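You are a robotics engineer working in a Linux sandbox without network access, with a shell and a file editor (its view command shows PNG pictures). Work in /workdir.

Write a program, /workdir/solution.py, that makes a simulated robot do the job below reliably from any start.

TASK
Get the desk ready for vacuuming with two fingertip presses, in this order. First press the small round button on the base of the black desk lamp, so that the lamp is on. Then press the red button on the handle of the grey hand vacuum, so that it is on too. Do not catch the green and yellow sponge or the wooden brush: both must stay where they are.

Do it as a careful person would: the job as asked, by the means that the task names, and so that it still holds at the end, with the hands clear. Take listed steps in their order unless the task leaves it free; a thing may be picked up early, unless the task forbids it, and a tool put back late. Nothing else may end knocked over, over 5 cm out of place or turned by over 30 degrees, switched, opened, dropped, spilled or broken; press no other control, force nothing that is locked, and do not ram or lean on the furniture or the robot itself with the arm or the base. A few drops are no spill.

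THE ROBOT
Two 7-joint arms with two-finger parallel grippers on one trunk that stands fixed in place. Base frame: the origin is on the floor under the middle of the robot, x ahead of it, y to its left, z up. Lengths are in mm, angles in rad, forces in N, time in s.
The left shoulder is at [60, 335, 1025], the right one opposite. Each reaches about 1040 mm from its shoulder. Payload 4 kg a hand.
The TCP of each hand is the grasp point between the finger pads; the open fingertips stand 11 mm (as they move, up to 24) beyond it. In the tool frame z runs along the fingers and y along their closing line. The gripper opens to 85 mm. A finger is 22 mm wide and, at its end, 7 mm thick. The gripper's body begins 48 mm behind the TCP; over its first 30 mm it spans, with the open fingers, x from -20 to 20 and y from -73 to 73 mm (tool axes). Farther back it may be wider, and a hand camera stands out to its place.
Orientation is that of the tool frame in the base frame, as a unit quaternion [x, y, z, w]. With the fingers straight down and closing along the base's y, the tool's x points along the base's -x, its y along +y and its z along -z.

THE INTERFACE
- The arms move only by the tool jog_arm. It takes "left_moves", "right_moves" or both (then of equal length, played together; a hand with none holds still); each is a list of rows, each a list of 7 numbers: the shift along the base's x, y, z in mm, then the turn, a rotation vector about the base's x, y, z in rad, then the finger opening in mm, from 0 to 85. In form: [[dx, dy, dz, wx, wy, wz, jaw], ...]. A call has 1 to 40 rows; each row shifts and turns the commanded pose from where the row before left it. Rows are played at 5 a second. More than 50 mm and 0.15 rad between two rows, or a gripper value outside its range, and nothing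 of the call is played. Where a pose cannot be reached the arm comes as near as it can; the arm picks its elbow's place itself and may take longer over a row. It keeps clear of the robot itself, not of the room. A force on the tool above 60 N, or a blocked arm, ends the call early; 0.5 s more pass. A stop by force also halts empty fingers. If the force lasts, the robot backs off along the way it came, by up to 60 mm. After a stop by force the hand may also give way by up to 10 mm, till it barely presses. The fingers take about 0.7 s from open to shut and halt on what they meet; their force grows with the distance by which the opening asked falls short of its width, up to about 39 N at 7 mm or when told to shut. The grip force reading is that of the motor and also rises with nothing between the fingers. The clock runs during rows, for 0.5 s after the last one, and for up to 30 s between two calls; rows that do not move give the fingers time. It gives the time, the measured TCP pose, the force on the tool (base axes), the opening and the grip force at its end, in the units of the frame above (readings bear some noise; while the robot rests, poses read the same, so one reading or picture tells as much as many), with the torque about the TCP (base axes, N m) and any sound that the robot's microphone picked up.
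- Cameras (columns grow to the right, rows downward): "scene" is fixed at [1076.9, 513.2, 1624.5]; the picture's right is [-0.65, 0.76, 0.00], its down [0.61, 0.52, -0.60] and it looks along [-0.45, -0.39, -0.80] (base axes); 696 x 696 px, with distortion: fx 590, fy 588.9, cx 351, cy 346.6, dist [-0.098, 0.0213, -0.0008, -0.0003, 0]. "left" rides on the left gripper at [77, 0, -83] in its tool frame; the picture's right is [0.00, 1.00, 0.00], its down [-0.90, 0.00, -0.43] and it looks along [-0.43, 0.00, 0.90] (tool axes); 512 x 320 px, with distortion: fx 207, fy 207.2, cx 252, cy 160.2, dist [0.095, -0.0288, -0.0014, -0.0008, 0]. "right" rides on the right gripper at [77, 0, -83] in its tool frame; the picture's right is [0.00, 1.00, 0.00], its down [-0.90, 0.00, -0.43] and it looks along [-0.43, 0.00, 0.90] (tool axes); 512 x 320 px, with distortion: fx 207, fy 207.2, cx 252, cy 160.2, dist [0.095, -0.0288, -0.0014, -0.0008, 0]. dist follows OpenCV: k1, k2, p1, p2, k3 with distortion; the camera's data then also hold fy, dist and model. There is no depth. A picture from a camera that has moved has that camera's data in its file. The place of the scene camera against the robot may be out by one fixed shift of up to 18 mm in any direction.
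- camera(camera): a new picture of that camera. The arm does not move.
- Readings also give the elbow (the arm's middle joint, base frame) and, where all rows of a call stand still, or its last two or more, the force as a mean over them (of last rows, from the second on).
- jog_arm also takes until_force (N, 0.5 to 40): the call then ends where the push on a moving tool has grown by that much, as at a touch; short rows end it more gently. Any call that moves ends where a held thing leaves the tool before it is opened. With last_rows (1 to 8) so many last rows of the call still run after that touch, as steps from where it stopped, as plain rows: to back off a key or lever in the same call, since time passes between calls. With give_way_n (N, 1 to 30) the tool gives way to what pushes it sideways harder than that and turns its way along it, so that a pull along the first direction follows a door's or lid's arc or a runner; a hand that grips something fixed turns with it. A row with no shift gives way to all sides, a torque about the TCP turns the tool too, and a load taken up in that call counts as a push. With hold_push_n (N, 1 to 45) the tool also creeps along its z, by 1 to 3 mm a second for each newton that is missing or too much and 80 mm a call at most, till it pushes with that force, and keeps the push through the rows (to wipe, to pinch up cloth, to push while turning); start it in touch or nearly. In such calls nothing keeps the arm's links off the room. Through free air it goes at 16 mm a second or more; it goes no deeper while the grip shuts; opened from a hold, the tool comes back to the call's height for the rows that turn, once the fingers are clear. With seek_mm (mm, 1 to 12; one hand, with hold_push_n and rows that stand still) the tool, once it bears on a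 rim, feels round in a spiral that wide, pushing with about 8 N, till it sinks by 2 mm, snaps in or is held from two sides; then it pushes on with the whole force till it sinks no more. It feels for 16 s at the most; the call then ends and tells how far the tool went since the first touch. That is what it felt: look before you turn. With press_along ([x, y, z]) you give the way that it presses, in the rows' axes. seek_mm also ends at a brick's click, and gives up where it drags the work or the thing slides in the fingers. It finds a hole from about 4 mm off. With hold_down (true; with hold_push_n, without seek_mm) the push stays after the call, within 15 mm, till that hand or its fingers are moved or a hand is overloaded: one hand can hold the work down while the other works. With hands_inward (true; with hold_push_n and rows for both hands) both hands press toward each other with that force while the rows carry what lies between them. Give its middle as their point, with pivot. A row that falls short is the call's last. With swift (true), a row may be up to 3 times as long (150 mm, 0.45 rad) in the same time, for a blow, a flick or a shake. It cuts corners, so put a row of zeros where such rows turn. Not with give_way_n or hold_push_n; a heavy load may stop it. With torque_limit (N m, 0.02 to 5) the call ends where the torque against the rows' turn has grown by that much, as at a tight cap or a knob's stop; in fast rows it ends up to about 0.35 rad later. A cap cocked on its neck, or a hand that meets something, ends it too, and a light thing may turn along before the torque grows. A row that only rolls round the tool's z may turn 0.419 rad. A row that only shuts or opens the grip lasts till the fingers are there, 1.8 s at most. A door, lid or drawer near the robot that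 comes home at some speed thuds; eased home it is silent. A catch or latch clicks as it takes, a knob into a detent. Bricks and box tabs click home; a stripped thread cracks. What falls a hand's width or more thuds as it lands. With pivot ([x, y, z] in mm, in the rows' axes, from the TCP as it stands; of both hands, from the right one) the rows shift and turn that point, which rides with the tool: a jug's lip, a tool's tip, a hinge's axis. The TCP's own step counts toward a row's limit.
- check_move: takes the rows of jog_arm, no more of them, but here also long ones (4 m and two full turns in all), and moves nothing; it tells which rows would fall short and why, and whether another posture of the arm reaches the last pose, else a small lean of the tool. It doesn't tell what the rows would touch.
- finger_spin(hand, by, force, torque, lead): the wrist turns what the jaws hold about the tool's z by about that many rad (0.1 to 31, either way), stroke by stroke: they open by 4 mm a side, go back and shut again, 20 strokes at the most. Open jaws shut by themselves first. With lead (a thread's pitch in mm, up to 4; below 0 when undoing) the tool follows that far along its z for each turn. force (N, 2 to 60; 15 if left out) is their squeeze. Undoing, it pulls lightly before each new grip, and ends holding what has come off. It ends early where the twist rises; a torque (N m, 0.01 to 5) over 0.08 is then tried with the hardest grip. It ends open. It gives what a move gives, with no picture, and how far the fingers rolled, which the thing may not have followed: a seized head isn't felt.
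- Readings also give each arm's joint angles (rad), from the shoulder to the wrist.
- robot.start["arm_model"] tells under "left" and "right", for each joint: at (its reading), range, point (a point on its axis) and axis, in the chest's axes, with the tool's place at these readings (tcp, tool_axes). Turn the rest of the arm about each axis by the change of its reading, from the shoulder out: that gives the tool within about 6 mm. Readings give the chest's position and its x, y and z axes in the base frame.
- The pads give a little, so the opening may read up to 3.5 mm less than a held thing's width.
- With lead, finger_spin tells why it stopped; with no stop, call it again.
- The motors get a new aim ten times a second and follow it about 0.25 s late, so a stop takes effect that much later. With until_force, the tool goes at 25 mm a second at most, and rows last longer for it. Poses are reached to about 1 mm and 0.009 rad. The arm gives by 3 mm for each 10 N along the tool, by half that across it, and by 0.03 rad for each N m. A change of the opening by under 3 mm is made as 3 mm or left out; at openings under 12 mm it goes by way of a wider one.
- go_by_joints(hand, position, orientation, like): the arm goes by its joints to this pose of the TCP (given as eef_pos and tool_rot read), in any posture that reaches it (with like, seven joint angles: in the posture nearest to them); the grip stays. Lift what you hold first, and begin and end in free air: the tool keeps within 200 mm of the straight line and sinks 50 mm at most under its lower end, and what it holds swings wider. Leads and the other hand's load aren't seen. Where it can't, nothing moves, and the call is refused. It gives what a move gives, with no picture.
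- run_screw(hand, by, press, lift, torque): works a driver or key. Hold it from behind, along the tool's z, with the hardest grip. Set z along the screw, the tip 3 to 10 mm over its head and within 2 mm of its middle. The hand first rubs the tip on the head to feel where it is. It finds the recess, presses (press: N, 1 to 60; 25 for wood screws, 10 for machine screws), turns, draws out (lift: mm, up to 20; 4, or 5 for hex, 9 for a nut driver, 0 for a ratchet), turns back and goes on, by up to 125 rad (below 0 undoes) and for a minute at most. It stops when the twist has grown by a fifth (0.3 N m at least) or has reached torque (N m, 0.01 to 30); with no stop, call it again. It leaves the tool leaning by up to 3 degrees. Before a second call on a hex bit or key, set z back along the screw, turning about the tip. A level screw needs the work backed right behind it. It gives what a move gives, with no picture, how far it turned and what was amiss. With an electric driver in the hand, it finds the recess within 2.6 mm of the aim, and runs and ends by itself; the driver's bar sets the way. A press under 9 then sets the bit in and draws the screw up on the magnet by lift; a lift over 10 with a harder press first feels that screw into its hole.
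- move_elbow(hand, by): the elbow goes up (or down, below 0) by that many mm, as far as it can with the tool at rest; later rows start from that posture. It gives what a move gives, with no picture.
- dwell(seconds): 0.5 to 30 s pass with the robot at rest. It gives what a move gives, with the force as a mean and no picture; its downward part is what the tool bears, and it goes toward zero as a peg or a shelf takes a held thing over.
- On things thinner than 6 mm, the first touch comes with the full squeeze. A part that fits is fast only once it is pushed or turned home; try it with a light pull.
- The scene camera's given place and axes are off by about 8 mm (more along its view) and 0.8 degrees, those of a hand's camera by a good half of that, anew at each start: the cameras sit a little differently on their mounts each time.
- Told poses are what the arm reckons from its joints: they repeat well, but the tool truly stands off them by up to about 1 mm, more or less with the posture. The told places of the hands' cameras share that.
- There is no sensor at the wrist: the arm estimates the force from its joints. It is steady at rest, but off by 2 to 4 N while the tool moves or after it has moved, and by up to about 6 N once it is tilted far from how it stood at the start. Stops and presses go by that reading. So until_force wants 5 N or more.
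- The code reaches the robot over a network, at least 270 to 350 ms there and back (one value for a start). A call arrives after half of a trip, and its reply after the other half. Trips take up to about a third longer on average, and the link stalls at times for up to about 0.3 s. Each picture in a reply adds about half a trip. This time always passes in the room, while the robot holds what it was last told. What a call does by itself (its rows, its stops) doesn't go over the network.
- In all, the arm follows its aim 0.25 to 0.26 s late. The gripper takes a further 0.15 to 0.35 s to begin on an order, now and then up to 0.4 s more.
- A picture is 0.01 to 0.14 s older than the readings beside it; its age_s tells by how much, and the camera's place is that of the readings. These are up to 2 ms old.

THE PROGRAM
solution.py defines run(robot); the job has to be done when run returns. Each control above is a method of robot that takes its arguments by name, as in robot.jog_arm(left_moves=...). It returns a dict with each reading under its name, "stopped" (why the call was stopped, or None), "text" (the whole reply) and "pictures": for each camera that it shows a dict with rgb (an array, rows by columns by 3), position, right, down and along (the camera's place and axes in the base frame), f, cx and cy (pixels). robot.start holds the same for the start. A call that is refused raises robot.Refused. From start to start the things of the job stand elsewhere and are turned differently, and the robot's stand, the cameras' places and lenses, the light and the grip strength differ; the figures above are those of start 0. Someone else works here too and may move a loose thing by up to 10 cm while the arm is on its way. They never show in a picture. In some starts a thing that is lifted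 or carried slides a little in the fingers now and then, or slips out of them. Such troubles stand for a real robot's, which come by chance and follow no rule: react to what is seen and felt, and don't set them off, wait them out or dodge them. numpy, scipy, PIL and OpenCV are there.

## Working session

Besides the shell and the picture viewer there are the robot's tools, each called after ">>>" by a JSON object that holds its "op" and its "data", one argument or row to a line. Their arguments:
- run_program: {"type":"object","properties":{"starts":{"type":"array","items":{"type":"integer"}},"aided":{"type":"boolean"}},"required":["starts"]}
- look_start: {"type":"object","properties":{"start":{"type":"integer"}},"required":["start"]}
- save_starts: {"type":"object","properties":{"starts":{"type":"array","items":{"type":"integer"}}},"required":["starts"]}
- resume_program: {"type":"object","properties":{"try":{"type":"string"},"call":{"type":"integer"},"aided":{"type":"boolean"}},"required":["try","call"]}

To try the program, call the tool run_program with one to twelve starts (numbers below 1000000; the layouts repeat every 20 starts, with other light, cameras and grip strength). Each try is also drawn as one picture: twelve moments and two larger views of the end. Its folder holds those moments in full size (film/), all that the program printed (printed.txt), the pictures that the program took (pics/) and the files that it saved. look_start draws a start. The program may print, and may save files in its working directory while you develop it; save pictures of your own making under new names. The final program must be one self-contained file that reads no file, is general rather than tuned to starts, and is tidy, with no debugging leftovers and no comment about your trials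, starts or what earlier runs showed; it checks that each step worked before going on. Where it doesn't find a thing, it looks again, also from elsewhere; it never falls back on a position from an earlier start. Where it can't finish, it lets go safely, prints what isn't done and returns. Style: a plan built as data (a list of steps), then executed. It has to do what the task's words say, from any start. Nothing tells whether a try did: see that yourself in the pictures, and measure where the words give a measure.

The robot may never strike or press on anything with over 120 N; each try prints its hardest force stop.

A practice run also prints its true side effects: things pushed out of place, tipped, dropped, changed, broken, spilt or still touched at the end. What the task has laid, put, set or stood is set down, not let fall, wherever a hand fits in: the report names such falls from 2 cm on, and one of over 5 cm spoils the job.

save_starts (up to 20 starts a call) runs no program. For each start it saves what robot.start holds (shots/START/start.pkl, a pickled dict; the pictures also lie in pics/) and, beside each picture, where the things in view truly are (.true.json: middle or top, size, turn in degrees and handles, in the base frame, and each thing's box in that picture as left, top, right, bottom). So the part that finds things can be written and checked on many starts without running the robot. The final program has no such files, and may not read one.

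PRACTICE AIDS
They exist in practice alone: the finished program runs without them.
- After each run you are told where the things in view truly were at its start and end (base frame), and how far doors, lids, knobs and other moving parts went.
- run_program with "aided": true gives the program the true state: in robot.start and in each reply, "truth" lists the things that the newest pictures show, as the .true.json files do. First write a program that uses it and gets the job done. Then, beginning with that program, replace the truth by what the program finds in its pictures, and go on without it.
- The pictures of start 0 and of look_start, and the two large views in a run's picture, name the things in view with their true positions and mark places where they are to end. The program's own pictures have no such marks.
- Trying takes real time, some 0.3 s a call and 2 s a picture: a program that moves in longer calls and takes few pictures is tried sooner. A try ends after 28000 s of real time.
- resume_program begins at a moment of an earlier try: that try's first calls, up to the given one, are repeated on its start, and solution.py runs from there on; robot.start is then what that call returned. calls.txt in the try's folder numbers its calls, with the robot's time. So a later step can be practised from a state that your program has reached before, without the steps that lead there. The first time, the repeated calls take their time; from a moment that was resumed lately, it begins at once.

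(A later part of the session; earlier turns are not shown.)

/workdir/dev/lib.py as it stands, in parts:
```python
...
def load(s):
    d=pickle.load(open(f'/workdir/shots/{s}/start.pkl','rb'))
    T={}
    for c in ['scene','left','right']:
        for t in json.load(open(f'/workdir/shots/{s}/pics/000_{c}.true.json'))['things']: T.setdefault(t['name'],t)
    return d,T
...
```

>>> {"op": "run_program", "data": {
  "starts": [100,101,102,103,104,105,106,107,108,109,110,111]
}}

```text
start 100: the program ran to its end; ended at 75 s after 46 calls; force stops 0; side effects: none; picture: runs/008_start100/film.png
truly, at the start (base frame, mm): desk lamp switch middle [722.0, -109.0, 772.0], slid to -0.0 (shut 0.0, open 2.0); hand vacuum power button middle [570.0, 171.0, 902.0], slid to -0.0 (shut 0.0, open 2.0); sponge middle [729.0, 405.0, 766.0]; upholstery brush middle [895.0, 397.0, 770.0], turned 99.0 degrees; desk lamp middle [650.0, -63.0, 978.0], turned -90.0 degrees; hand vacuum middle [570.0, 251.0, 826.0], turned -90.0 degrees
truly, at the end (base frame, mm): desk lamp switch middle [722.0, -109.0, 772.0], slid to -0.0 (shut 0.0, open 2.0); hand vacuum power button middle [570.0, 171.0, 902.0], slid to -0.0 (shut 0.0, open 2.0); sponge middle [729.0, 405.0, 766.0]; upholstery brush middle [895.0, 397.0, 770.0], turned 99.0 degrees; hand vacuum middle [570.0, 251.0, 826.0], turned -90.0 degrees
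truly, parts that move: desk lamp switch slides from 0 (shut) to 2 (open) mm: -0 at the start, -0 to 2 on the way, -0 at the end; hand vacuum power button slides from 0 (shut) to 2 (open) mm: -0 at the start, -0 to 1.7 on the way, -0 at the end
   survey:lamp [ 719.8 -107.9  765. ] yaw -1.0
   stand_off:lamp [ 289.1 -350.  1129.3]
   survey:lamp [ 720.2 -108.7  761.8] yaw -1.0
   approach:lamp right [ 30.   0. -15.]
   aim:lamp [ 720.6 -109.8  777.7] yaw 1.5
   press:lamp heard click stopped in row 27 (right hand): 
   survey:vacuum [575.8 166.6 894.2] yaw -1.0
   stand_off:vacuum [ 425.8  173.7 1144. ]
   survey:vacuum [575.3 168.6 888.6] yaw -1.0
   approach:vacuum left [0. 0. 0.]
   aim:vacuum [569.4 170.5 899.1] yaw -1.0
   press:vacuum heard click stopped in row 17 (left hand): t
The lamp and the vacuum are on, and the hands are clear.

start 101: the program ran to its end; ended at 72 s after 45 calls; force stops 0; side effects: none; picture: runs/008_start101/film.png
truly, at the start (base frame, mm): desk lamp switch middle [722.0, -109.0, 772.0], slid to -0.0 (shut 0.0, open 2.0); hand vacuum power button middle [570.0, 171.0, 902.0], slid to -0.0 (shut 0.0, open 2.0); sponge middle [719.0, 453.0, 766.0]; upholstery brush middle [840.0, 338.0, 770.0], turned -1.0 degrees; hand vacuum middle [570.0, 251.0, 826.0], turned -90.0 degrees
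truly, at the end (base frame, mm): desk lamp switch middle [722.0, -109.0, 772.0], slid to -0.0 (shut 0.0, open 2.0); hand vacuum power button middle [570.0, 171.0, 902.0], slid to -0.0 (shut 0.0, open 2.0); sponge middle [719.0, 453.0, 766.0]; upholstery brush middle [840.0, 338.0, 770.0], turned -1.0 degrees; hand vacuum middle [570.0, 251.0, 826.0], turned -90.0 degrees
truly, parts that move: desk lamp switch slides from 0 (shut) to 2 (open) mm: -0 at the start, -0 to 2 on the way, -0 at the end; hand vacuum power button slides from 0 (shut) to 2 (open) mm: -0 at the start, -0 to 1.8 on the way, -0 at the end
   survey:lamp [737.2 -95.9 771.6] yaw -1.0
   stand_off:lamp [ 325.3 -558.  1147.3]
   survey:lamp [737.  -96.1 771.7] yaw -1.0
   approach:lamp right [ 30.   0. -15.]
   aim:lamp [ 721.2 -110.4  774.5] yaw 1.0
   press:lamp heard click stopped in row 24 (right hand): 
   survey:vacuum [580.  180.5 903.4] yaw -1.0
   stand_off:vacuum [ 400.9  225.5 1095.8]
   survey:vacuum [580.1 180.3 903.4] yaw -1.0
   approach:vacuum left [0. 0. 0.]
   aim:vacuum [568.7 169.3 903. ] yaw -1.0
   press:vacuum heard click stopped in row 21 (left hand): t
The lamp and the vacuum are on, and the hands are clear.

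start 102: the program ran to its end; ended at 73 s after 46 calls; force stops 0; side effects: none; picture: runs/008_start102/film.png
truly, at the start (base frame, mm): desk lamp switch middle [672.0, -159.0, 772.0], slid to -0.0 (shut 0.0, open 2.0); hand vacuum power button middle [520.0, 121.0, 902.0], slid to -0.0 (shut 0.0, open 2.0); sponge middle [642.0, 345.0, 766.0]; upholstery brush middle [810.0, 334.0, 770.0], turned -13.0 degrees; hand vacuum middle [520.0, 201.0, 826.0], turned -90.0 degrees; desk lamp middle [600.0, -113.0, 978.0], turned -90.0 degrees
truly, at the end (base frame, mm): desk lamp switch middle [672.0, -159.0, 772.0], slid to -0.0 (shut 0.0, open 2.0); hand vacuum power button middle [520.0, 121.0, 902.0], slid to -0.0 (shut 0.0, open 2.0); sponge middle [642.0, 345.0, 766.0]; upholstery brush middle [810.0, 334.0, 770.0], turned -13.0 degrees
truly, parts that move: desk lamp switch slides from 0 (shut) to 2 (open) mm: -0 at the start, -0 to 2 on the way, -0 at the end; hand vacuum power button slides from 0 (shut) to 2 (open) mm: -0 at the start, -0 to 1.8 on the way, -0 at the end
   survey:lamp [ 675.3 -160.1  785. ] yaw 0.0
   stand_off:lamp [ 289.5 -450.6 1240.8]
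   survey:lamp [ 674.1 -157.9  782.9] yaw 0.0
   approach:lamp right [ 30.   0. -15.]
   aim:lamp [ 671.9 -159.   775.1] yaw 0.5
   press:lamp heard click stopped in row 23 (right hand): 
   survey:vacuum [519.4 125.1 908.5] yaw -1.0
   stand_off:vacuum [ 418.   191.7 1101.4]
   survey:vacuum [518.3 123.5 913.3] yaw -1.0
   approach:vacuum left [0. 0. 0.]
   aim:vacuum [520.5 121.2 898.3] yaw -1.0
   press:vacuum heard click stopped in row 15 (left hand): t
The lamp and the vacuum are on, and the hands are clear.

start 103: the program ran to its end; ended at 76 s after 47 calls; force stops 0; side effects: none; picture: runs/008_start103/film.png
truly, at the start (base frame, mm): desk lamp switch middle [722.0, -209.0, 772.0], slid to -0.0 (shut 0.0, open 2.0); hand vacuum power button middle [570.0, 71.0, 902.0], slid to -0.0 (shut 0.0, open 2.0); sponge middle [726.0, 282.0, 766.0]; upholstery brush middle [885.0, 285.0, 770.0], turned 116.0 degrees; hand vacuum middle [570.0, 151.0, 826.0], turned -90.0 degrees; desk lamp middle [650.0, -163.0, 978.0], turned -90.0 degrees
truly, at the end (base frame, mm): desk lamp switch middle [722.0, -209.0, 772.0], slid to -0.0 (shut 0.0, open 2.0); hand vacuum power button middle [570.0, 71.0, 902.0], slid to -0.0 (shut 0.0, open 2.0); sponge middle [726.0, 282.0, 766.0]; upholstery brush middle [885.0, 285.0, 770.0], turned 116.0 degrees
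truly, parts that move: desk lamp switch slides from 0 (shut) to 2 (open) mm: -0 at the start, -0 to 2 on the way, -0 at the end; hand vacuum power button slides from 0 (shut) to 2 (open) mm: -0 at the start, -0 to 1.8 on the way, -0 at the end; top drawer unit drawer slides from 0 (shut) to 455 (open) mm: 0 at the start, 0 to 0 on the way, 0 at the end
   survey:lamp [ 725.  -215.7  771.3] yaw -2.0
   stand_off:lamp [ 479.4 -450.5 1046.4]
   survey:lamp [ 725.4 -219.5  767.4] yaw 0.0
   approach:lamp right [ 30.   0. -15.]
   aim:lamp [ 722.1 -210.4  775.8] yaw 0.0
   press:lamp heard click stopped in row 25 (right hand): 
   survey:vacuum [569.   71.5 896.7] yaw 0.0
   stand_off:vacuum [ 352.   132.9 1163.2]
   survey:vacuum [569.4  71.7 896.2] yaw 0.0
   approach:vacuum left [0. 0. 0.]
   aim:vacuum [569.   71.6 902. ] yaw 0.0
   press:vacuum heard click stopped in row 20 (left hand): t
The lamp and the vacuum are on, and the hands are clear.

start 104: the program ran to its end; ended at 74 s after 47 calls; force stops 0; side effects: none; picture: runs/008_start104/film.png
truly, at the start (base frame, mm): desk lamp switch middle [772.0, -159.0, 772.0], slid to -0.0 (shut 0.0, open 2.0); hand vacuum power button middle [620.0, 121.0, 902.0], slid to -0.0 (shut 0.0, open 2.0); sponge middle [758.0, 363.0, 766.0]; upholstery brush middle [923.0, 330.0, 770.0], turned -59.0 degrees; hand vacuum middle [620.0, 201.0, 826.0], turned -90.0 degrees
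truly, at the end (base frame, mm): desk lamp switch middle [772.0, -159.0, 772.0], slid to -0.0 (shut 0.0, open 2.0); hand vacuum power button middle [620.0, 121.0, 902.0], slid to -0.0 (shut 0.0, open 2.0); sponge middle [758.0, 363.0, 766.0]; upholstery brush middle [923.0, 330.0, 770.0], turned -59.0 degrees
truly, parts that move: desk lamp switch slides from 0 (shut) to 2 (open) mm: -0 at the start, -0 to 2 on the way, -0 at the end; hand vacuum power button slides from 0 (shut) to 2 (open) mm: -0 at the start, -0 to 1.8 on the way, -0 at the end
   survey:lamp [ 773.4 -163.   768. ] yaw -2.0
   stand_off:lamp [ 479.5 -350.5 1042.8]
   survey:lamp [ 768.1 -162.8  774.8] yaw -2.0
   approach:lamp right [ 30.   0. -15.]
   aim:lamp [ 772.9 -157.9  773.7] yaw 1.5
   press:lamp heard click stopped in row 23 (right hand): 
   survey:vacuum [626.5 110.  906.4] yaw -2.0
   stand_off:vacuum [ 431.8  157.6 1106.4]
   survey:vacuum [626.4 109.9 906.4] yaw -2.0
   approach:vacuum left [-5.  0.  0.]
   aim:vacuum [619.9 120.  899.5] yaw -2.0
   press:vacuum heard click stopped in row 16 (left hand): t
The lamp and the vacuum are on, and the hands are clear.

start 105: the program ran to its end; ended at 122 s after 231 calls; force stops 0; side effects: none; picture: runs/008_start105/film.png
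truly, at the start (base frame, mm): desk lamp switch middle [772.0, -159.0, 772.0], slid to -0.0 (shut 0.0, open 2.0); hand vacuum power button middle [620.0, 121.0, 902.0], slid to -0.0 (shut 0.0, open 2.0); sponge middle [745.0, 396.0, 766.0]; upholstery brush middle [916.0, 328.0, 770.0], turned -98.0 degrees; hand vacuum middle [620.0, 201.0, 826.0], turned -90.0 degrees
truly, at the end (base frame, mm): desk lamp switch middle [772.0, -159.0, 772.0], slid to -0.0 (shut 0.0, open 2.0); hand vacuum power button middle [620.0, 121.0, 902.0], slid to -0.0 (shut 0.0, open 2.0); sponge middle [745.0, 396.0, 766.0]; upholstery brush middle [916.0, 328.0, 770.0], turned -98.0 degrees; hand vacuum middle [620.0, 201.0, 826.0], turned -90.0 degrees
truly, parts that move: desk lamp switch slides from 0 (shut) to 2 (open) mm: -0 at the start, -0 to -0 on the way, -0 at the end; hand vacuum power button slides from 0 (shut) to 2 (open) mm: -0 at the start, -0 to -0 on the way, -0 at the end
lder); short by 40.0 mm and 0.0
   stand_off:lamp right hand would fall short: row 6 (row 6: joint 7 at its end (1 is at the shoulder); short by 40.0 mm and 0.0
   stand_off:lamp right hand would fall short: row 6 (row 6: joint 7 at its end (1 is at the shoulder); short by 40.0 mm and 0.0
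   stand_off:lamp right hand would fall short: row 6 (row 6: joint 7 at its end (1 is at the shoulder); short by 40.0 mm and 0.0
   stand_off:lamp right hand would fall short: row 6, 7 (row 6: joint 7 at its end (1 is at the shoulder); short by 51.0 mm and 
   stand_off:lamp right hand would fall short: row 6, 7 (row 6: joint 7 at its end (1 is at the shoulder); short by 51.0 mm and 
   stand_off:lamp right hand would fall short: row 6, 7 (row 6: joint 7 at its end (1 is at the shoulder); short by 51.0 mm and 
   stand_off:lamp right hand would fall short: row 6, 7 (row 6: joint 7 at its end (1 is at the shoulder); short by 51.0 mm and 
   stand_off:lamp right hand would fall short: row 6, 7 (row 6: joint 7 at its end (1 is at the shoulder); short by 51.0 mm and 
   stand_off:lamp right hand would fall short: row 6, 7 (row 6: joint 7 at its end (1 is at the shoulder); short by 51.0 mm and 
   stand_off:lamp right hand would fall short: row 5, 6, 7, 8 (row 5: joint 7 at its end (1 is at the shoulder); short by 27.0 m
   stand_off:lamp right hand would fall short: row 6, 7, 8, 9 (row 6: joint 7 at its end (1 is at the shoulder); short by 32.0 m
   stand_off:lamp right hand would fall short: row 5, 6, 7, 8 (row 5: joint 7 at its end (1 is at the shoulder); short by 21.0 m
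   stand_off:lamp right hand would fall short: row 6, 7, 8, 9 (row 6: joint 7 at its end (1 is at the shoulder); short by 32.0 m
   stand_off:lamp right hand would fall short: row 5, 6, 7, 8 (row 5: joint 7 at its end (1 is at the shoulder); short by 21.0 m
   stand_off:lamp right hand would fall short: row 5, 6, 7, 8 (row 5: joint 7 at its end (1 is at the shoulder); short by 28.0 m
Could not start toward the lamp: no hand can get at the lamp's button
Not done: find the lamp; start toward the lamp; see where the lamp is now; bring the hand over the lamp's button; aim at the lamp's button; press the lamp's button; make sure that the lamp is on; take the hand clear of the lamp; find the vacuum; start toward the vacuum; see where the vacuum is now; bring the hand over the vacuum's button; aim at the vacuum's button; press the vacuum's button; make sure that the vacuum is on; take the hand clear of the vacuum

start 106: the program ran to its end; ended at 79 s after 47 calls; force stops 0; side effects: none; picture: runs/008_start106/film.png
truly, at the start (base frame, mm): desk lamp switch middle [772.0, -109.0, 772.0], slid to -0.0 (shut 0.0, open 2.0); hand vacuum power button middle [620.0, 171.0, 902.0], slid to -0.0 (shut 0.0, open 2.0); sponge middle [787.0, 374.0, 766.0]; upholstery brush middle [900.0, 405.0, 770.0], turned -110.0 degrees; hand vacuum middle [620.0, 251.0, 826.0], turned -90.0 degrees
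truly, at the end (base frame, mm): desk lamp switch middle [772.0, -109.0, 772.0], slid to -0.0 (shut 0.0, open 2.0); hand vacuum power button middle [620.0, 171.0, 902.0], slid to -0.0 (shut 0.0, open 2.0); sponge middle [787.0, 374.0, 766.0]; upholstery brush middle [900.0, 405.0, 770.0], turned -110.0 degrees
truly, parts that move: desk lamp switch slides from 0 (shut) to 2 (open) mm: -0 at the start, -0 to 2 on the way, -0 at the end; hand vacuum power button slides from 0 (shut) to 2 (open) mm: -0 at the start, -0 to 2 on the way, -0 at the end
   survey:lamp [ 768.7 -111.4  767.4] yaw -4.0
   stand_off:lamp [ 480.3 -350.3 1041.9]
   survey:lamp [ 759.9 -108.8  764.9] yaw -13.0
   approach:lamp right [ 30.   0. -30.]
   aim:lamp [ 772.  -108.4  775. ] yaw 0.5
   press:lamp heard click stopped in row 25 (right hand): 
   survey:vacuum [619.  155.7 893.9] yaw -14.0
   stand_off:vacuum [ 407.3  212.3 1151.3]
   survey:vacuum [619.5 156.6 892.6] yaw -14.0
   approach:vacuum left [-10.   0.   0.]
   aim:vacuum [619.2 171.2 901.2] yaw -14.0
   press:vacuum heard click stopped in row 20 (left hand): t
The lamp and the vacuum are on, and the hands are clear.

start 107: the program ran to its end; ended at 78 s after 47 calls; force stops 0; side effects: none; picture: runs/008_start107/film.png
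truly, at the start (base frame, mm): desk lamp switch middle [672.0, -159.0, 772.0], slid to -0.0 (shut 0.0, open 2.0); hand vacuum power button middle [520.0, 121.0, 902.0], slid to -0.0 (shut 0.0, open 2.0); sponge middle [647.0, 328.0, 766.0]; upholstery brush middle [811.0, 308.0, 770.0], turned 4.0 degrees; hand vacuum middle [520.0, 201.0, 826.0], turned -90.0 degrees; desk lamp middle [600.0, -113.0, 978.0], turned -90.0 degrees
truly, at the end (base frame, mm): desk lamp switch middle [672.0, -159.0, 772.0], slid to -0.0 (shut 0.0, open 2.0); hand vacuum power button middle [520.0, 121.0, 902.0], slid to -0.0 (shut 0.0, open 2.0); sponge middle [647.0, 328.0, 766.0]; upholstery brush middle [811.0, 308.0, 770.0], turned 4.0 degrees; hand vacuum middle [520.0, 201.0, 826.0], turned -90.0 degrees
truly, parts that move: desk lamp switch slides from 0 (shut) to 2 (open) mm: -0 at the start, -0 to 2 on the way, -0 at the end; hand vacuum power button slides from 0 (shut) to 2 (open) mm: -0 at the start, -0 to 2 on the way, -0 at the end
   survey:lamp [ 661.5 -155.8  774.8] yaw 0.0
   stand_off:lamp [ 289.9 -450.3 1140.3]
   survey:lamp [ 654.4 -152.5  776.6] yaw -1.0
   approach:lamp right [ 30.   0. -15.]
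   aim:lamp [ 671.  -160.8  773.9] yaw 2.0
   press:lamp heard click stopped in row 24 (right hand): 
   survey:vacuum [514.8 119.3 902. ] yaw -1.0
   stand_off:vacuum [ 418.1  190.9 1110.3]
   survey:vacuum [514.8 119.3 901.4] yaw 0.0
   approach:vacuum left [0. 0. 0.]
   aim:vacuum [518.4 120.  901.3] yaw 0.0
   press:vacuum heard click stopped in row 19 (left hand): t
The lamp and the vacuum are on, and the hands are clear.

start 108: the program ran to its end; ended at 81 s after 47 calls; force stops 0; side effects: none; picture: runs/008_start108/film.png
truly, at the start (base frame, mm): desk lamp switch middle [722.0, -159.0, 772.0], slid to -0.0 (shut 0.0, open 2.0); hand vacuum power button middle [570.0, 121.0, 902.0], slid to -0.0 (shut 0.0, open 2.0); sponge middle [720.0, 342.0, 766.0]; upholstery brush middle [850.0, 369.0, 770.0], turned 95.0 degrees; hand vacuum middle [570.0, 201.0, 826.0], turned -90.0 degrees; desk lamp middle [650.0, -113.0, 978.0], turned -90.0 degrees
truly, at the end (base frame, mm): desk lamp switch middle [722.0, -159.0, 772.0], slid to -0.0 (shut 0.0, open 2.0); hand vacuum power button middle [570.0, 121.0, 902.0], slid to -0.0 (shut 0.0, open 2.0); sponge middle [720.0, 342.0, 766.0]; upholstery brush middle [850.0, 369.0, 770.0], turned 95.0 degrees
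truly, parts that move: desk lamp switch slides from 0 (shut) to 2 (open) mm: -0 at the start, -0 to 2 on the way, -0 at the end; hand vacuum power button slides from 0 (shut) to 2 (open) mm: -0 at the start, -0 to 1.8 on the way, -0 at the end
   survey:lamp [ 717.5 -160.8  778.6] yaw 0.0
   stand_off:lamp [ 289.9 -450.4 1143.4]
   survey:lamp [ 716.1 -156.5  778.4] yaw 0.0
   approach:lamp right [ 30.   0. -15.]
   aim:lamp [ 720.6 -160.7  773.8] yaw 1.5
   press:lamp heard click stopped in row 25 (right hand): 
   survey:vacuum [563.6 122.6 906.4] yaw 0.0
   stand_off:vacuum [ 420.5  186.7 1154.6]
   survey:vacuum [563.4 122.5 906.6] yaw 0.0
   approach:vacuum left [0. 0. 0.]
   aim:vacuum [568.6 120.3 902.7] yaw 0.0
   press:vacuum heard click stopped in row 20 (left hand): t
The lamp and the vacuum are on, and the hands are clear.

start 109: the program ran to its end; ended at 96 s after 165 calls; force stops 0; side effects: none; picture: runs/008_start109/film.png
truly, at the start (base frame, mm): desk lamp switch middle [772.0, -159.0, 772.0], slid to -0.0 (shut 0.0, open 2.0); hand vacuum power button middle [620.0, 121.0, 902.0], slid to -0.0 (shut 0.0, open 2.0); sponge middle [769.0, 308.0, 766.0]; upholstery brush middle [900.0, 355.0, 770.0], turned -110.0 degrees; hand vacuum middle [620.0, 201.0, 826.0], turned -90.0 degrees
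truly, at the end (base frame, mm): desk lamp switch middle [772.0, -159.0, 772.0], slid to -0.0 (shut 0.0, open 2.0); hand vacuum power button middle [620.0, 121.0, 902.0], slid to -0.0 (shut 0.0, open 2.0); sponge middle [769.0, 308.0, 766.0]; upholstery brush middle [900.0, 355.0, 770.0], turned -110.0 degrees; hand vacuum middle [620.0, 201.0, 826.0], turned -90.0 degrees
truly, parts that move: desk lamp switch slides from 0 (shut) to 2 (open) mm: -0 at the start, -0 to -0 on the way, -0 at the end; hand vacuum power button slides from 0 (shut) to 2 (open) mm: -0 at the start, -0 to -0 on the way, -0 at the end
 end (1 is at the shoulder); short by 42.0 m
   stand_off:lamp right hand would fall short: row 2, 3, 6, 7, 8, 9 (row 2: joint 6 at its end (1 is at the shoulder); short by 
   stand_off:lamp right hand would fall short: row 4, 5, 6, 7 (row 4: joint 7 at its end (1 is at the shoulder); short by 45.0 m
Could not start toward the lamp: no hand can get at the lamp's button
   survey:lamp [ 773.  -168.   816.5] yaw 0.0
   stand_off:lamp right hand would fall short: row 6, 7, 8 (row 6: joint 7 at its end (1 is at the shoulder); short by 102.0 mm 
   stand_off:lamp right hand would fall short: row 6, 7, 8 (row 6: joint 7 at its end (1 is at the shoulder); short by 91.0 mm a
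   stand_off:lamp right hand would fall short: row 6, 7, 8 (row 6: joint 7 at its end (1 is at the shoulder); short by 91.0 mm a
   stand_off:lamp right hand would fall short: row 6, 7, 8 (row 6: joint 7 at its end (1 is at the shoulder); short by 102.0 mm 
   stand_off:lamp right hand would fall short: row 5, 6, 7 (row 5: joint 7 at its end (1 is at the shoulder); short by 91.0 mm a
   stand_off:lamp right hand would fall short: row 6, 7, 8 (row 6: joint 7 at its end (1 is at the shoulder); short by 91.0 mm a
   stand_off:lamp right hand would fall short: row 5, 6, 7, 8 (row 5: joint 7 at its end (1 is at the shoulder); short by 45.0 m
   stand_off:lamp right hand would fall short: row 5, 6, 7, 8 (row 5: joint 7 at its end (1 is at the shoulder); short by 50.0 m
   stand_off:lamp right hand would fall short: row 5, 6, 7, 8 (row 5: joint 7 at its end (1 is at the shoulder); short by 40.0 m
   stand_off:lamp right hand would fall short: row 5, 6, 7, 8 (row 5: joint 7 at its end (1 is at the shoulder); short by 42.0 m
   stand_off:lamp right hand would fall short: row 2, 3, 6, 7, 8, 9 (row 2: joint 6 at its end (1 is at the shoulder); short by 
   stand_off:lamp right hand would fall short: row 4, 5, 6, 7 (row 4: joint 7 at its end (1 is at the shoulder); short by 45.0 m
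Could not start toward the lamp: no hand can get at the lamp's button
Not done: find the lamp; start toward the lamp; see where the lamp is now; bring the hand over the lamp's button; aim at the lamp's button; press the lamp's button; make sure that the lamp is on; take the hand clear of the lamp; find the vacuum; start toward the vacuum; see where the vacuum is now; bring the hand over the vacuum's button; aim at the vacuum's button; press the vacuum's button; make sure that the vacuum is on; take the hand clear of the vacuum

start 110: the program ran to its end; ended at 76 s after 47 calls; force stops 0; side effects: none; picture: runs/008_start110/film.png
truly, at the start (base frame, mm): desk lamp switch middle [722.0, -209.0, 772.0], slid to -0.0 (shut 0.0, open 2.0); hand vacuum power button middle [570.0, 71.0, 902.0], slid to -0.0 (shut 0.0, open 2.0); sponge middle [701.0, 290.0, 766.0]; upholstery brush middle [858.0, 309.0, 770.0], turned -39.0 degrees; hand vacuum middle [570.0, 151.0, 826.0], turned -90.0 degrees; desk lamp middle [650.0, -163.0, 978.0], turned -90.0 degrees
truly, at the end (base frame, mm): desk lamp switch middle [722.0, -209.0, 772.0], slid to -0.0 (shut 0.0, open 2.0); hand vacuum power button middle [570.0, 71.0, 902.0], slid to -0.0 (shut 0.0, open 2.0); sponge middle [701.0, 290.0, 766.0]; upholstery brush middle [858.0, 309.0, 770.0], turned -39.0 degrees
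truly, parts that move: desk lamp switch slides from 0 (shut) to 2 (open) mm: -0 at the start, -0 to 2 on the way, -0 at the end; hand vacuum power button slides from 0 (shut) to 2 (open) mm: -0 at the start, -0 to 1.6 on the way, -0 at the end
   survey:lamp [ 709.3 -196.8  778.2] yaw -1.0
   stand_off:lamp [ 380.  -450.  1233.1]
   survey:lamp [ 709.9 -197.5  776.7] yaw -1.0
   approach:lamp right [ 30.   0. -15.]
   aim:lamp [ 723.  -210.4  773.7] yaw 0.0
   press:lamp heard click stopped in row 22 (right hand): 
   survey:vacuum [556.   65.3 910.4] yaw -1.0
   stand_off:vacuum [ 425.9  173.2 1142.5]
   survey:vacuum [561.6  73.1 899.1] yaw 0.0
   approach:vacuum left [0. 0. 0.]
   aim:vacuum [569.5  71.7 900.8] yaw 0.0
   press:vacuum heard click stopped in row 18 (left hand): t
The lamp and the vacuum are on, and the hands are clear.

start 111: the program ran to its end; ended at 73 s after 47 calls; force stops 0; side effects: none; picture: runs/008_start111/film.png
truly, at the start (base frame, mm): desk lamp switch middle [722.0, -209.0, 772.0], slid to -0.0 (shut 0.0, open 2.0); hand vacuum power button middle [570.0, 71.0, 902.0], slid to -0.0 (shut 0.0, open 2.0); sponge middle [753.0, 275.0, 766.0]; upholstery brush middle [865.0, 317.0, 770.0], turned 80.0 degrees; hand vacuum middle [570.0, 151.0, 826.0], turned -90.0 degrees; desk lamp middle [650.0, -163.0, 978.0], turned -90.0 degrees
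truly, at the end (base frame, mm): desk lamp switch middle [722.0, -209.0, 772.0], slid to -0.0 (shut 0.0, open 2.0); hand vacuum power button middle [570.0, 71.0, 902.0], slid to -0.0 (shut 0.0, open 2.0); sponge middle [753.0, 275.0, 766.0]; upholstery brush middle [865.0, 317.0, 770.0], turned 80.0 degrees
truly, parts that move: desk lamp switch slides from 0 (shut) to 2 (open) mm: -0 at the start, -0 to 2 on the way, -0 at the end; hand vacuum power button slides from 0 (shut) to 2 (open) mm: -0 at the start, -0 to 1.8 on the way, -0 at the end
   survey:lamp [ 724.4 -205.9  770.9] yaw -1.0
   stand_off:lamp [ 480.3 -449.7 1045.4]
   survey:lamp [ 725.8 -207.2  771.4] yaw 0.0
   approach:lamp right [ 30.   0. -15.]
   aim:lamp [ 721.4 -210.2  775.9] yaw 1.0
   press:lamp heard click stopped in row 24 (right hand): 
   survey:vacuum [570.9  69.6 900.7] yaw -1.0
   stand_off:vacuum [ 450.6   91.3 1126.6]
   survey:vacuum [570.4  69.  901.8] yaw -1.0
   approach:vacuum left [0. 0. 0.]
   aim:vacuum [569.3  69.8 901.4] yaw -1.0
   press:vacuum heard click stopped in row 18 (left hand): t
The lamp and the vacuum are on, and the hands are clear.
```

```bash
cd /workdir; for s in 105 109; do grep -v "fall short" runs/008_start$s/printed.txt | head -12|cut -c1-200; grep "fall short" runs/008_start$s/printed.txt | head -3; done; cd dev; python3 - <<'EOF'
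import pickle,numpy as np
np.set_printoptions(suppress=True,linewidth=200)
for s in (105,109,104,106):
    log=pickle.load(open(f'../runs/008_start{s}/log.pkl','rb'))
    st=log[0][3]
    print(s,st['right_eef_pos'],st['right_joint angles'],st['right_elbow'])
    n=0
    for step,name,kw,r in log:
        if name=='check_move' and n<4:
            n+=1; print('   ',np.array(kw.get('right_moves',kw.get('left_moves'))).round(2).tolist(), r['text'])
        if name=='jog_arm' and 'right_moves' in kw: print('  ',step,r['right_eef_pos'],r['right_joint angles'],r['right_elbow'])
print(st['arm_model']['right'])
EOF
```

```text
   survey:lamp [ 774.1 -157.5  774.5] yaw 0.0
Could not start toward the lamp: no hand can get at the lamp's button
   survey:lamp [ 773.7 -157.2  775. ] yaw 0.0
Could not start toward the lamp: no hand can get at the lamp's button
   survey:lamp [ 773.5 -157.1  775.2] yaw 0.0
Could not start toward the lamp: no hand can get at the lamp's button
   survey:lamp [ 773.8 -157.4  774.9] yaw 0.0
Could not start toward the lamp: no hand can get at the lamp's button
   survey:lamp [ 774.  -157.5  774.4] yaw 0.0
Could not start toward the lamp: no hand can get at the lamp's button
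   survey:lamp [ 774.  -157.4  774.4] yaw 0.0
Could not start toward the lamp: no hand can get at the lamp's button
   stand_off:lamp right hand would fall short: row 5 (row 5: joint 7 at its end (1 is at the shoulder); short by 40.0 mm and 0.0
   stand_off:lamp right hand would fall short: row 6 (row 6: joint 7 at its end (1 is at the shoulder); short by 40.0 mm and 0.0
   stand_off:lamp right hand would fall short: row 6 (row 6: joint 7 at its end (1 is at the shoulder); short by 40.0 mm and 0.0
   survey:lamp [ 772.8 -168.   816.5] yaw 0.0
Could not start toward the lamp: no hand can get at the lamp's button
   survey:lamp [ 772.9 -167.9  816.6] yaw 0.0
Could not start toward the lamp: no hand can get at the lamp's button
   survey:lamp [ 773.  -168.   816.5] yaw 0.0
Could not start toward the lamp: no hand can get at the lamp's button
   survey:lamp [ 773.  -168.   816.5] yaw 0.0
Could not start toward the lamp: no hand can get at the lamp's button
   survey:lamp [ 773.  -168.   816.5] yaw 0.0
Could not start toward the lamp: no hand can get at the lamp's button
   survey:lamp [ 773.  -168.   816.5] yaw 0.0
Could not start toward the lamp: no hand can get at the lamp's button
   stand_off:lamp right hand would fall short: row 6, 7, 8 (row 6: joint 7 at its end (1 is at the shoulder); short by 102.0 mm 
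   stand_off:lamp right hand would fall short: row 6, 7, 8 (row 6: joint 7 at its end (1 is at the shoulder); short by 102.0 mm 
   stand_off:lamp right hand would fall short: row 6, 7, 8 (row 6: joint 7 at its end (1 is at the shoulder); short by 102.0 mm 
105 [308.3, -576.5, 1159.2] [-0.649, 0.084, 0.154, 1.408, -0.012, 1.651, -2.34] [86.1, -355.9, 1444.1]
    [[110.47, 82.43, -53.66, 0.13, -0.02, -0.06, 85.0], [110.47, 82.43, -53.66, 0.13, -0.02, -0.06, 85.0], [110.47, 82.43, -53.66, 0.13, -0.02, -0.06, 85.0], [110.47, 82.43, -53.66, 0.13, -0.02, -0.06, 85.0], [64.13, 26.82, -73.61, 0.0, 0.0, 0.0, 85.0], [-38.94, 28.55, -30.31, 0.0, 0.0, 0.0, 85.0], [-3.19, 26.74, -43.3, 0.0, 0.0, 0.0, 85.0]] right hand would fall short: row 5 (row 5: joint 7 at its end (1 is at the shoulder); short by 40.0 mm and 0.0 rad; another posture of the arm reaches the last pose)
    [[71.7, 126.5, -19.72, 0.0, 0.0, 0.0, 85.0], [92.54, 50.81, -48.73, 0.13, -0.02, -0.06, 85.0], [92.54, 50.81, -48.73, 0.13, -0.02, -0.06, 85.0], [92.54, 50.81, -48.73, 0.13, -0.02, -0.06, 85.0], [92.54, 50.81, -48.73, 0.13, -0.02, -0.06, 85.0], [64.13, 26.82, -73.61, 0.0, 0.0, 0.0, 85.0], [-38.94, 28.55, -30.31, 0.0, 0.0, 0.0, 85.0], [-3.19, 26.74, -43.3, 0.0, 0.0, 0.0, 85.0]] right hand would fall short: row 6 (row 6: joint 7 at its end (1 is at the shoulder); short by 40.0 mm and 0.0 rad; another posture of the arm reaches the last pose)
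    [[71.7, 26.5, -19.72, 0.0, 0.0, 0.0, 85.0], [92.54, 75.81, -48.73, 0.13, -0.02, -0.06, 85.0], [92.54, 75.81, -48.73, 0.13, -0.02, -0.06, 85.0], [92.54, 75.81, -48.73, 0.13, -0.02, -0.06, 85.0], [92.54, 75.81, -48.73, 0.13, -0.02, -0.06, 85.0], [64.13, 26.82, -73.61, 0.0, 0.0, 0.0, 85.0], [-38.94, 28.55, -30.31, 0.0, 0.0, 0.0, 85.0], [-3.19, 26.74, -43.3, 0.0, 0.0, 0.0, 85.0]] right hand would fall short: row 6 (row 6: joint 7 at its end (1 is at the shoulder); short by 40.0 mm and 0.0 rad; another posture of the arm reaches the last pose)
    [[85.85, 63.25, -54.86, 0.0, 0.0, 0.0, 85.0], [85.85, 63.25, -54.86, 0.0, 0.0, 0.0, 85.0], [90.05, 67.74, -34.97, 0.17, -0.02, -0.09, 85.0], [90.05, 67.74, -34.97, 0.17, -0.02, -0.09, 85.0], [90.05, 67.74, -34.97, 0.17, -0.02, -0.09, 85.0], [64.13, 26.82, -73.61, 0.0, 0.0, 0.0, 85.0], [-38.94, 28.55, -30.31, 0.0, 0.0, 0.0, 85.0], [-3.19, 26.74, -43.3, 0.0, 0.0, 0.0, 85.0]] right hand would fall short: row 6 (row 6: joint 7 at its end (1 is at the shoulder); short by 40.0 mm and 0.0 rad; another posture of the arm reaches the last pose)
109 [305.6, -577.6, 1153.3] [-0.84, 0.086, -0.051, 1.424, 0.003, 1.632, -2.354] [79.9, -360.0, 1443.9]
    [[87.2, 13.8, -30.89, 0.0, 0.0, 0.0, 85.0], [87.2, 13.8, -30.89, 0.0, 0.0, 0.0, 85.0], [82.2, 100.65, -34.97, 0.17, -0.05, -0.17, 85.0], [82.2, 100.65, -34.97, 0.17, -0.05, -0.17, 85.0], [82.2, 100.65, -34.97, 0.17, -0.05, -0.17, 85.0], [68.88, 9.31, -73.61, 0.0, 0.0, 0.0, 85.0], [-30.22, 37.66, -30.31, 0.0, 0.0, 0.0, 85.0], [3.84, 26.65, -43.3, 0.0, 0.0, 0.0, 85.0]] right hand would fall short: row 6, 7, 8 (row 6: joint 7 at its end (1 is at the shoulder); short by 102.0 mm and 0.0 rad; another posture of the arm reaches the last pose)
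    [[74.4, 27.6, -61.78, 0.0, 0.0, 0.0, 85.0], [86.65, 75.49, -26.23, 0.13, -0.03, -0.13, 85.0], [86.65, 75.49, -26.23, 0.13, -0.03, -0.13, 85.0], [86.65, 75.49, -26.23, 0.13, -0.03, -0.13, 85.0], [86.65, 75.49, -26.23, 0.13, -0.03, -0.13, 85.0], [68.88, 9.31, -73.61, 0.0, 0.0, 0.0, 85.0], [-30.22, 37.66, -30.31, 0.0, 0.0, 0.0, 85.0], [3.84, 26.65, -43.3, 0.0, 0.0, 0.0, 85.0]] right hand would fall short: row 6, 7, 8 (row 6: joint 7 at its end (1 is at the shoulder); short by 102.0 mm and 0.0 rad; another posture of the arm reaches the last pose)
    [[87.2, 13.8, 14.11, 0.0, 0.0, 0.0, 85.0], [87.2, 13.8, 14.11, 0.0, 0.0, 0.0, 85.0], [82.2, 100.65, -64.97, 0.17, -0.05, -0.17, 85.0], [82.2, 100.65, -64.97, 0.17, -0.05, -0.17, 85.0], [82.2, 100.65, -64.97, 0.17, -0.05, -0.17, 85.0], [68.88, 9.31, -73.61, 0.0, 0.0, 0.0, 85.0], [-30.22, 37.66, -30.31, 0.0, 0.0, 0.0, 85.0], [3.84, 26.65, -43.3, 0.0, 0.0, 0.0, 85.0]] right hand would fall short: row 6, 7, 8 (row 6: joint 7 at its end (1 is at the shoulder); short by 102.0 mm and 0.0 rad; another posture of the arm reaches the last pose)
    [[87.2, 63.8, -30.89, 0.0, 0.0, 0.0, 85.0], [87.2, 63.8, -30.89, 0.0, 0.0, 0.0, 85.0], [82.2, 67.32, -34.97, 0.17, -0.05, -0.17, 85.0], [82.2, 67.32, -34.97, 0.17, -0.05, -0.17, 85.0], [82.2, 67.32, -34.97, 0.17, -0.05, -0.17, 85.0], [68.88, 9.31, -73.61, 0.0, 0.0, 0.0, 85.0], [-30.22, 37.66, -30.31, 0.0, 0.0, 0.0, 85.0], [3.84, 26.65, -43.3, 0.0, 0.0, 0.0, 85.0]] right hand would fall short: row 6, 7, 8 (row 6: joint 7 at its end (1 is at the shoulder); short by 102.0 mm and 0.0 rad; another posture of the arm reaches the last pose)
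104 [347.9, -142.2, 1189.6] [0.539, 0.082, -0.04, 1.314, 0.003, 1.745, 2.564] [92.1, -317.0, 1443.9]
    [[66.05, -103.9, -73.31, 0.0, 0.0, 0.0, 85.0], [66.05, -103.9, -73.31, 0.0, 0.0, 0.0, 85.0], [89.83, 32.58, -34.97, 0.17, -0.02, -0.09, 85.0], [89.83, 32.58, -34.97, 0.17, -0.02, -0.09, 85.0], [89.83, 32.58, -34.97, 0.17, -0.02, -0.09, 85.0], [64.13, 26.82, -73.61, 0.0, 0.0, 0.0, 85.0], [-38.94, 28.55, -30.31, 0.0, 0.0, 0.0, 85.0], [-3.19, 26.74, -43.3, 0.0, 0.0, 0.0, 85.0]] every row is in reach
   stand_off:lamp [479.5, -350.5, 1042.8] [-0.379, 0.312, -0.445, 1.529, 0.134, 1.332, 3.063] [176.0, -382.0, 1426.0]
    [[132.34, 49.21, -48.96, 0.26, -0.03, -0.13, 85.0], [132.34, 49.21, -48.96, 0.26, -0.03, -0.13, 85.0], [64.13, 26.82, -73.61, 0.0, 0.0, 0.0, 85.0], [-38.94, 28.55, -30.31, 0.0, 0.0, 0.0, 85.0], [-3.19, 26.74, -43.3, 0.0, 0.0, 0.0, 85.0]] every row is in reach
   approach:lamp [744.6, -251.9, 944.3] [-0.278, 0.993, -0.499, 0.806, -0.099, 1.271, 2.923] [396.2, -432.1, 1257.0]
   aim:lamp [810.9, -220.5, 872.8] [-0.129, 1.271, -0.459, 0.384, -0.07, 1.382, 2.899] [457.1, -388.0, 1152.2]
   aim:lamp [776.4, -189.1, 833.6] [-0.162, 1.169, -0.478, 0.78, -0.07, 1.086, 2.908] [440.0, -398.1, 1191.9]
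   press:lamp [771.4, -165.0, 807.8] [-0.134, 1.194, -0.478, 0.815, -0.068, 1.023, 2.894] [445.9, -388.1, 1182.1]
   press:lamp [772.0, -165.2, 795.6] [-0.14, 1.211, -0.485, 0.824, -0.066, 1.0, 2.906] [448.0, -391.1, 1175.9]
   press:lamp [770.4, -165.3, 807.1] [-0.134, 1.194, -0.48, 0.817, -0.066, 1.025, 2.882] [445.9, -388.0, 1182.0]
   press:lamp [776.8, -189.1, 834.2] [-0.162, 1.166, -0.485, 0.785, -0.058, 1.08, 2.904] [439.1, -397.9, 1193.1]
   withdraw:lamp [743.4, -251.5, 944.0] [-0.288, 0.995, -0.527, 0.812, -0.075, 1.269, 2.908] [394.8, -436.1, 1257.0]
    [[-87.8, -32.83, 35.83, 0.0, 0.0, 0.0, 0.0], [-87.8, -32.83, 35.83, 0.0, 0.0, 0.0, 0.0], [-87.8, -32.83, 35.83, 0.0, 0.0, 0.0, 0.0], [-75.0, -25.0, 40.0, -0.26, 0.03, 0.13, 0.0], [-75.0, -25.0, 40.0, -0.26, 0.03, 0.13, 0.0]] every row is in reach
   withdraw:lamp [480.9, -350.7, 1052.2] [-1.222, 0.668, -1.388, 1.6, 0.173, 1.213, 2.779] [136.9, -574.0, 1359.0]
   withdraw:lamp [330.7, -399.7, 1131.4] [-1.602, 0.469, -1.969, 1.641, 0.433, 1.682, 2.78] [40.0, -515.1, 1403.1]
    [[97.34, -16.69, -3.5, -0.04, 0.0, 0.0, 85.0], [97.34, -16.69, -3.5, -0.04, 0.0, 0.0, 85.0], [55.0, -7.41, -84.68, 0.0, 0.0, 0.0, 85.0], [-45.0, -3.05, -34.87, 0.0, 0.0, 0.0, 85.0], [-10.0, -4.36, -49.81, 0.0, 0.0, 0.0, 85.0]] every row is in reach
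106 [413.1, -201.0, 1143.1] [-0.312, 0.232, -0.866, 1.367, 0.178, 1.621, 2.611] [145.0, -364.8, 1435.0]
    [[33.45, -74.5, -50.37, 0.0, 0.0, 0.0, 85.0], [33.45, -74.5, -50.37, 0.0, 0.0, 0.0, 85.0], [80.82, 52.85, -34.97, 0.17, -0.05, -0.17, 85.0], [80.82, 52.85, -34.97, 0.17, -0.05, -0.17, 85.0], [80.82, 52.85, -34.97, 0.17, -0.05, -0.17, 85.0], [68.88, 9.31, -73.61, 0.0, 0.0, 0.0, 85.0], [-30.22, 37.66, -30.31, 0.0, 0.0, 0.0, 85.0], [3.84, 26.65, -43.3, 0.0, 0.0, 0.0, 85.0]] every row is in reach
   stand_off:lamp [480.3, -350.3, 1041.9] [-0.583, 0.372, -0.759, 1.522, 0.257, 1.351, 2.944] [180.0, -418.0, 1418.0]
    [[77.78, 53.83, -35.65, 0.17, -0.05, -0.17, 85.0], [77.78, 53.83, -35.65, 0.17, -0.05, -0.17, 85.0], [77.78, 53.83, -35.65, 0.17, -0.05, -0.17, 85.0], [68.88, 9.31, -73.61, 0.0, 0.0, 0.0, 85.0], [-30.22, 37.66, -30.31, 0.0, 0.0, 0.0, 85.0], [3.84, 26.65, -43.3, 0.0, 0.0, 0.0, 85.0]] every row is in reach
   approach:lamp [713.5, -187.7, 935.2] [-0.307, 0.86, -0.679, 1.211, 0.106, 0.871, 2.468] [360.0, -431.9, 1301.9]
   aim:lamp [792.3, -180.4, 872.9] [-0.199, 1.103, -0.641, 0.874, 0.147, 0.953, 2.517] [425.0, -409.8, 1218.0]
   aim:lamp [763.4, -141.4, 842.5] [-0.166, 1.068, -0.618, 1.066, 0.162, 0.771, 2.442] [421.0, -397.2, 1231.1]
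   press:lamp [768.7, -114.4, 809.4] [-0.112, 1.136, -0.606, 1.023, 0.173, 0.747, 2.429] [436.9, -379.0, 1205.9]
   press:lamp [768.9, -114.7, 795.6] [-0.117, 1.155, -0.609, 1.035, 0.178, 0.716, 2.438] [440.0, -381.1, 1197.9]
   press:lamp [767.4, -114.9, 808.2] [-0.115, 1.134, -0.606, 1.031, 0.175, 0.74, 2.419] [436.9, -380.1, 1206.0]
   press:lamp [764.4, -141.6, 843.0] [-0.171, 1.072, -0.628, 1.066, 0.173, 0.77, 2.44] [421.1, -399.1, 1230.1]
   withdraw:lamp [712.9, -188.3, 935.1] [-0.323, 0.867, -0.709, 1.218, 0.129, 0.866, 2.456] [359.1, -438.0, 1300.0]
    [[-77.63, -87.23, 37.78, 0.0, 0.0, 0.0, 0.0], [-77.63, -87.23, 37.78, 0.0, 0.0, 0.0, 0.0], [-77.63, -87.23, 37.78, 0.0, 0.0, 0.0, 0.0], [-75.0, 25.0, 40.0, -0.26, 0.07, 0.26, 0.0], [-75.0, 25.0, 40.0, -0.26, 0.07, 0.26, 0.0]] every row is in reach
   withdraw:lamp [480.7, -448.6, 1047.7] [-1.388, 0.628, -1.272, 1.58, 0.106, 1.185, 2.819] [94.0, -570.1, 1369.0]
   withdraw:lamp [330.2, -401.1, 1128.1] [-1.613, 0.476, -1.981, 1.656, 0.443, 1.67, 2.772] [37.9, -517.1, 1401.0]
    [[105.87, -13.95, -33.0, -0.09, -0.0, 0.0, 85.0], [105.87, -13.95, -33.0, -0.09, -0.0, 0.0, 85.0], [55.0, -14.76, -83.71, 0.0, 0.0, 0.0, 85.0], [-45.0, -6.08, -34.47, 0.0, 0.0, 0.0, 85.0], [-10.0, -8.68, -49.24, 0.0, 0.0, 0.0, 85.0]] every row is in reach
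{'at': [-0.31189, 0.23178, -0.86499, 1.36712, 0.17715, 1.62071, 2.61189], 'range': [[-3.05433, 3.05433], [-2.19911, 2.19911], [-3.05433, 3.05433], [0.03491, 2.53073], [-3.05433, 3.05433], [-2.04204, 2.04204], [-3.05433, 3.05433]], 'point': [[60.0, -330.0, -128.4], [58.4, -335.1, 0.0], [102.4, -356.0, 204.8], [145.2, -365.5, 410.6], [321.5, -254.7, 422.4], [412.7, -201.0, 427.7], [412.8, -201.0, 260.3]], 'axis': [[0.0, 0.0, 1.0], [0.3068, 0.9518, 0.0], [-0.2187, 0.0705, -0.9732], [-0.5059, 0.8447, 0.1749], [-0.8614, -0.5054, -0.0509], [-0.506, 0.8625, -0.0012], [-0.0016, 0.0004, 1.0]], 'slides': [False, False, False, False, False, False, False], 'tcp': [413.0, -201.0, 118.2], 'tool_axes': [[-1.0, -0.0008, -0.0016], [-0.0008, 1.0, -0.0004], [0.0016, -0.0004, -1.0]]}
```

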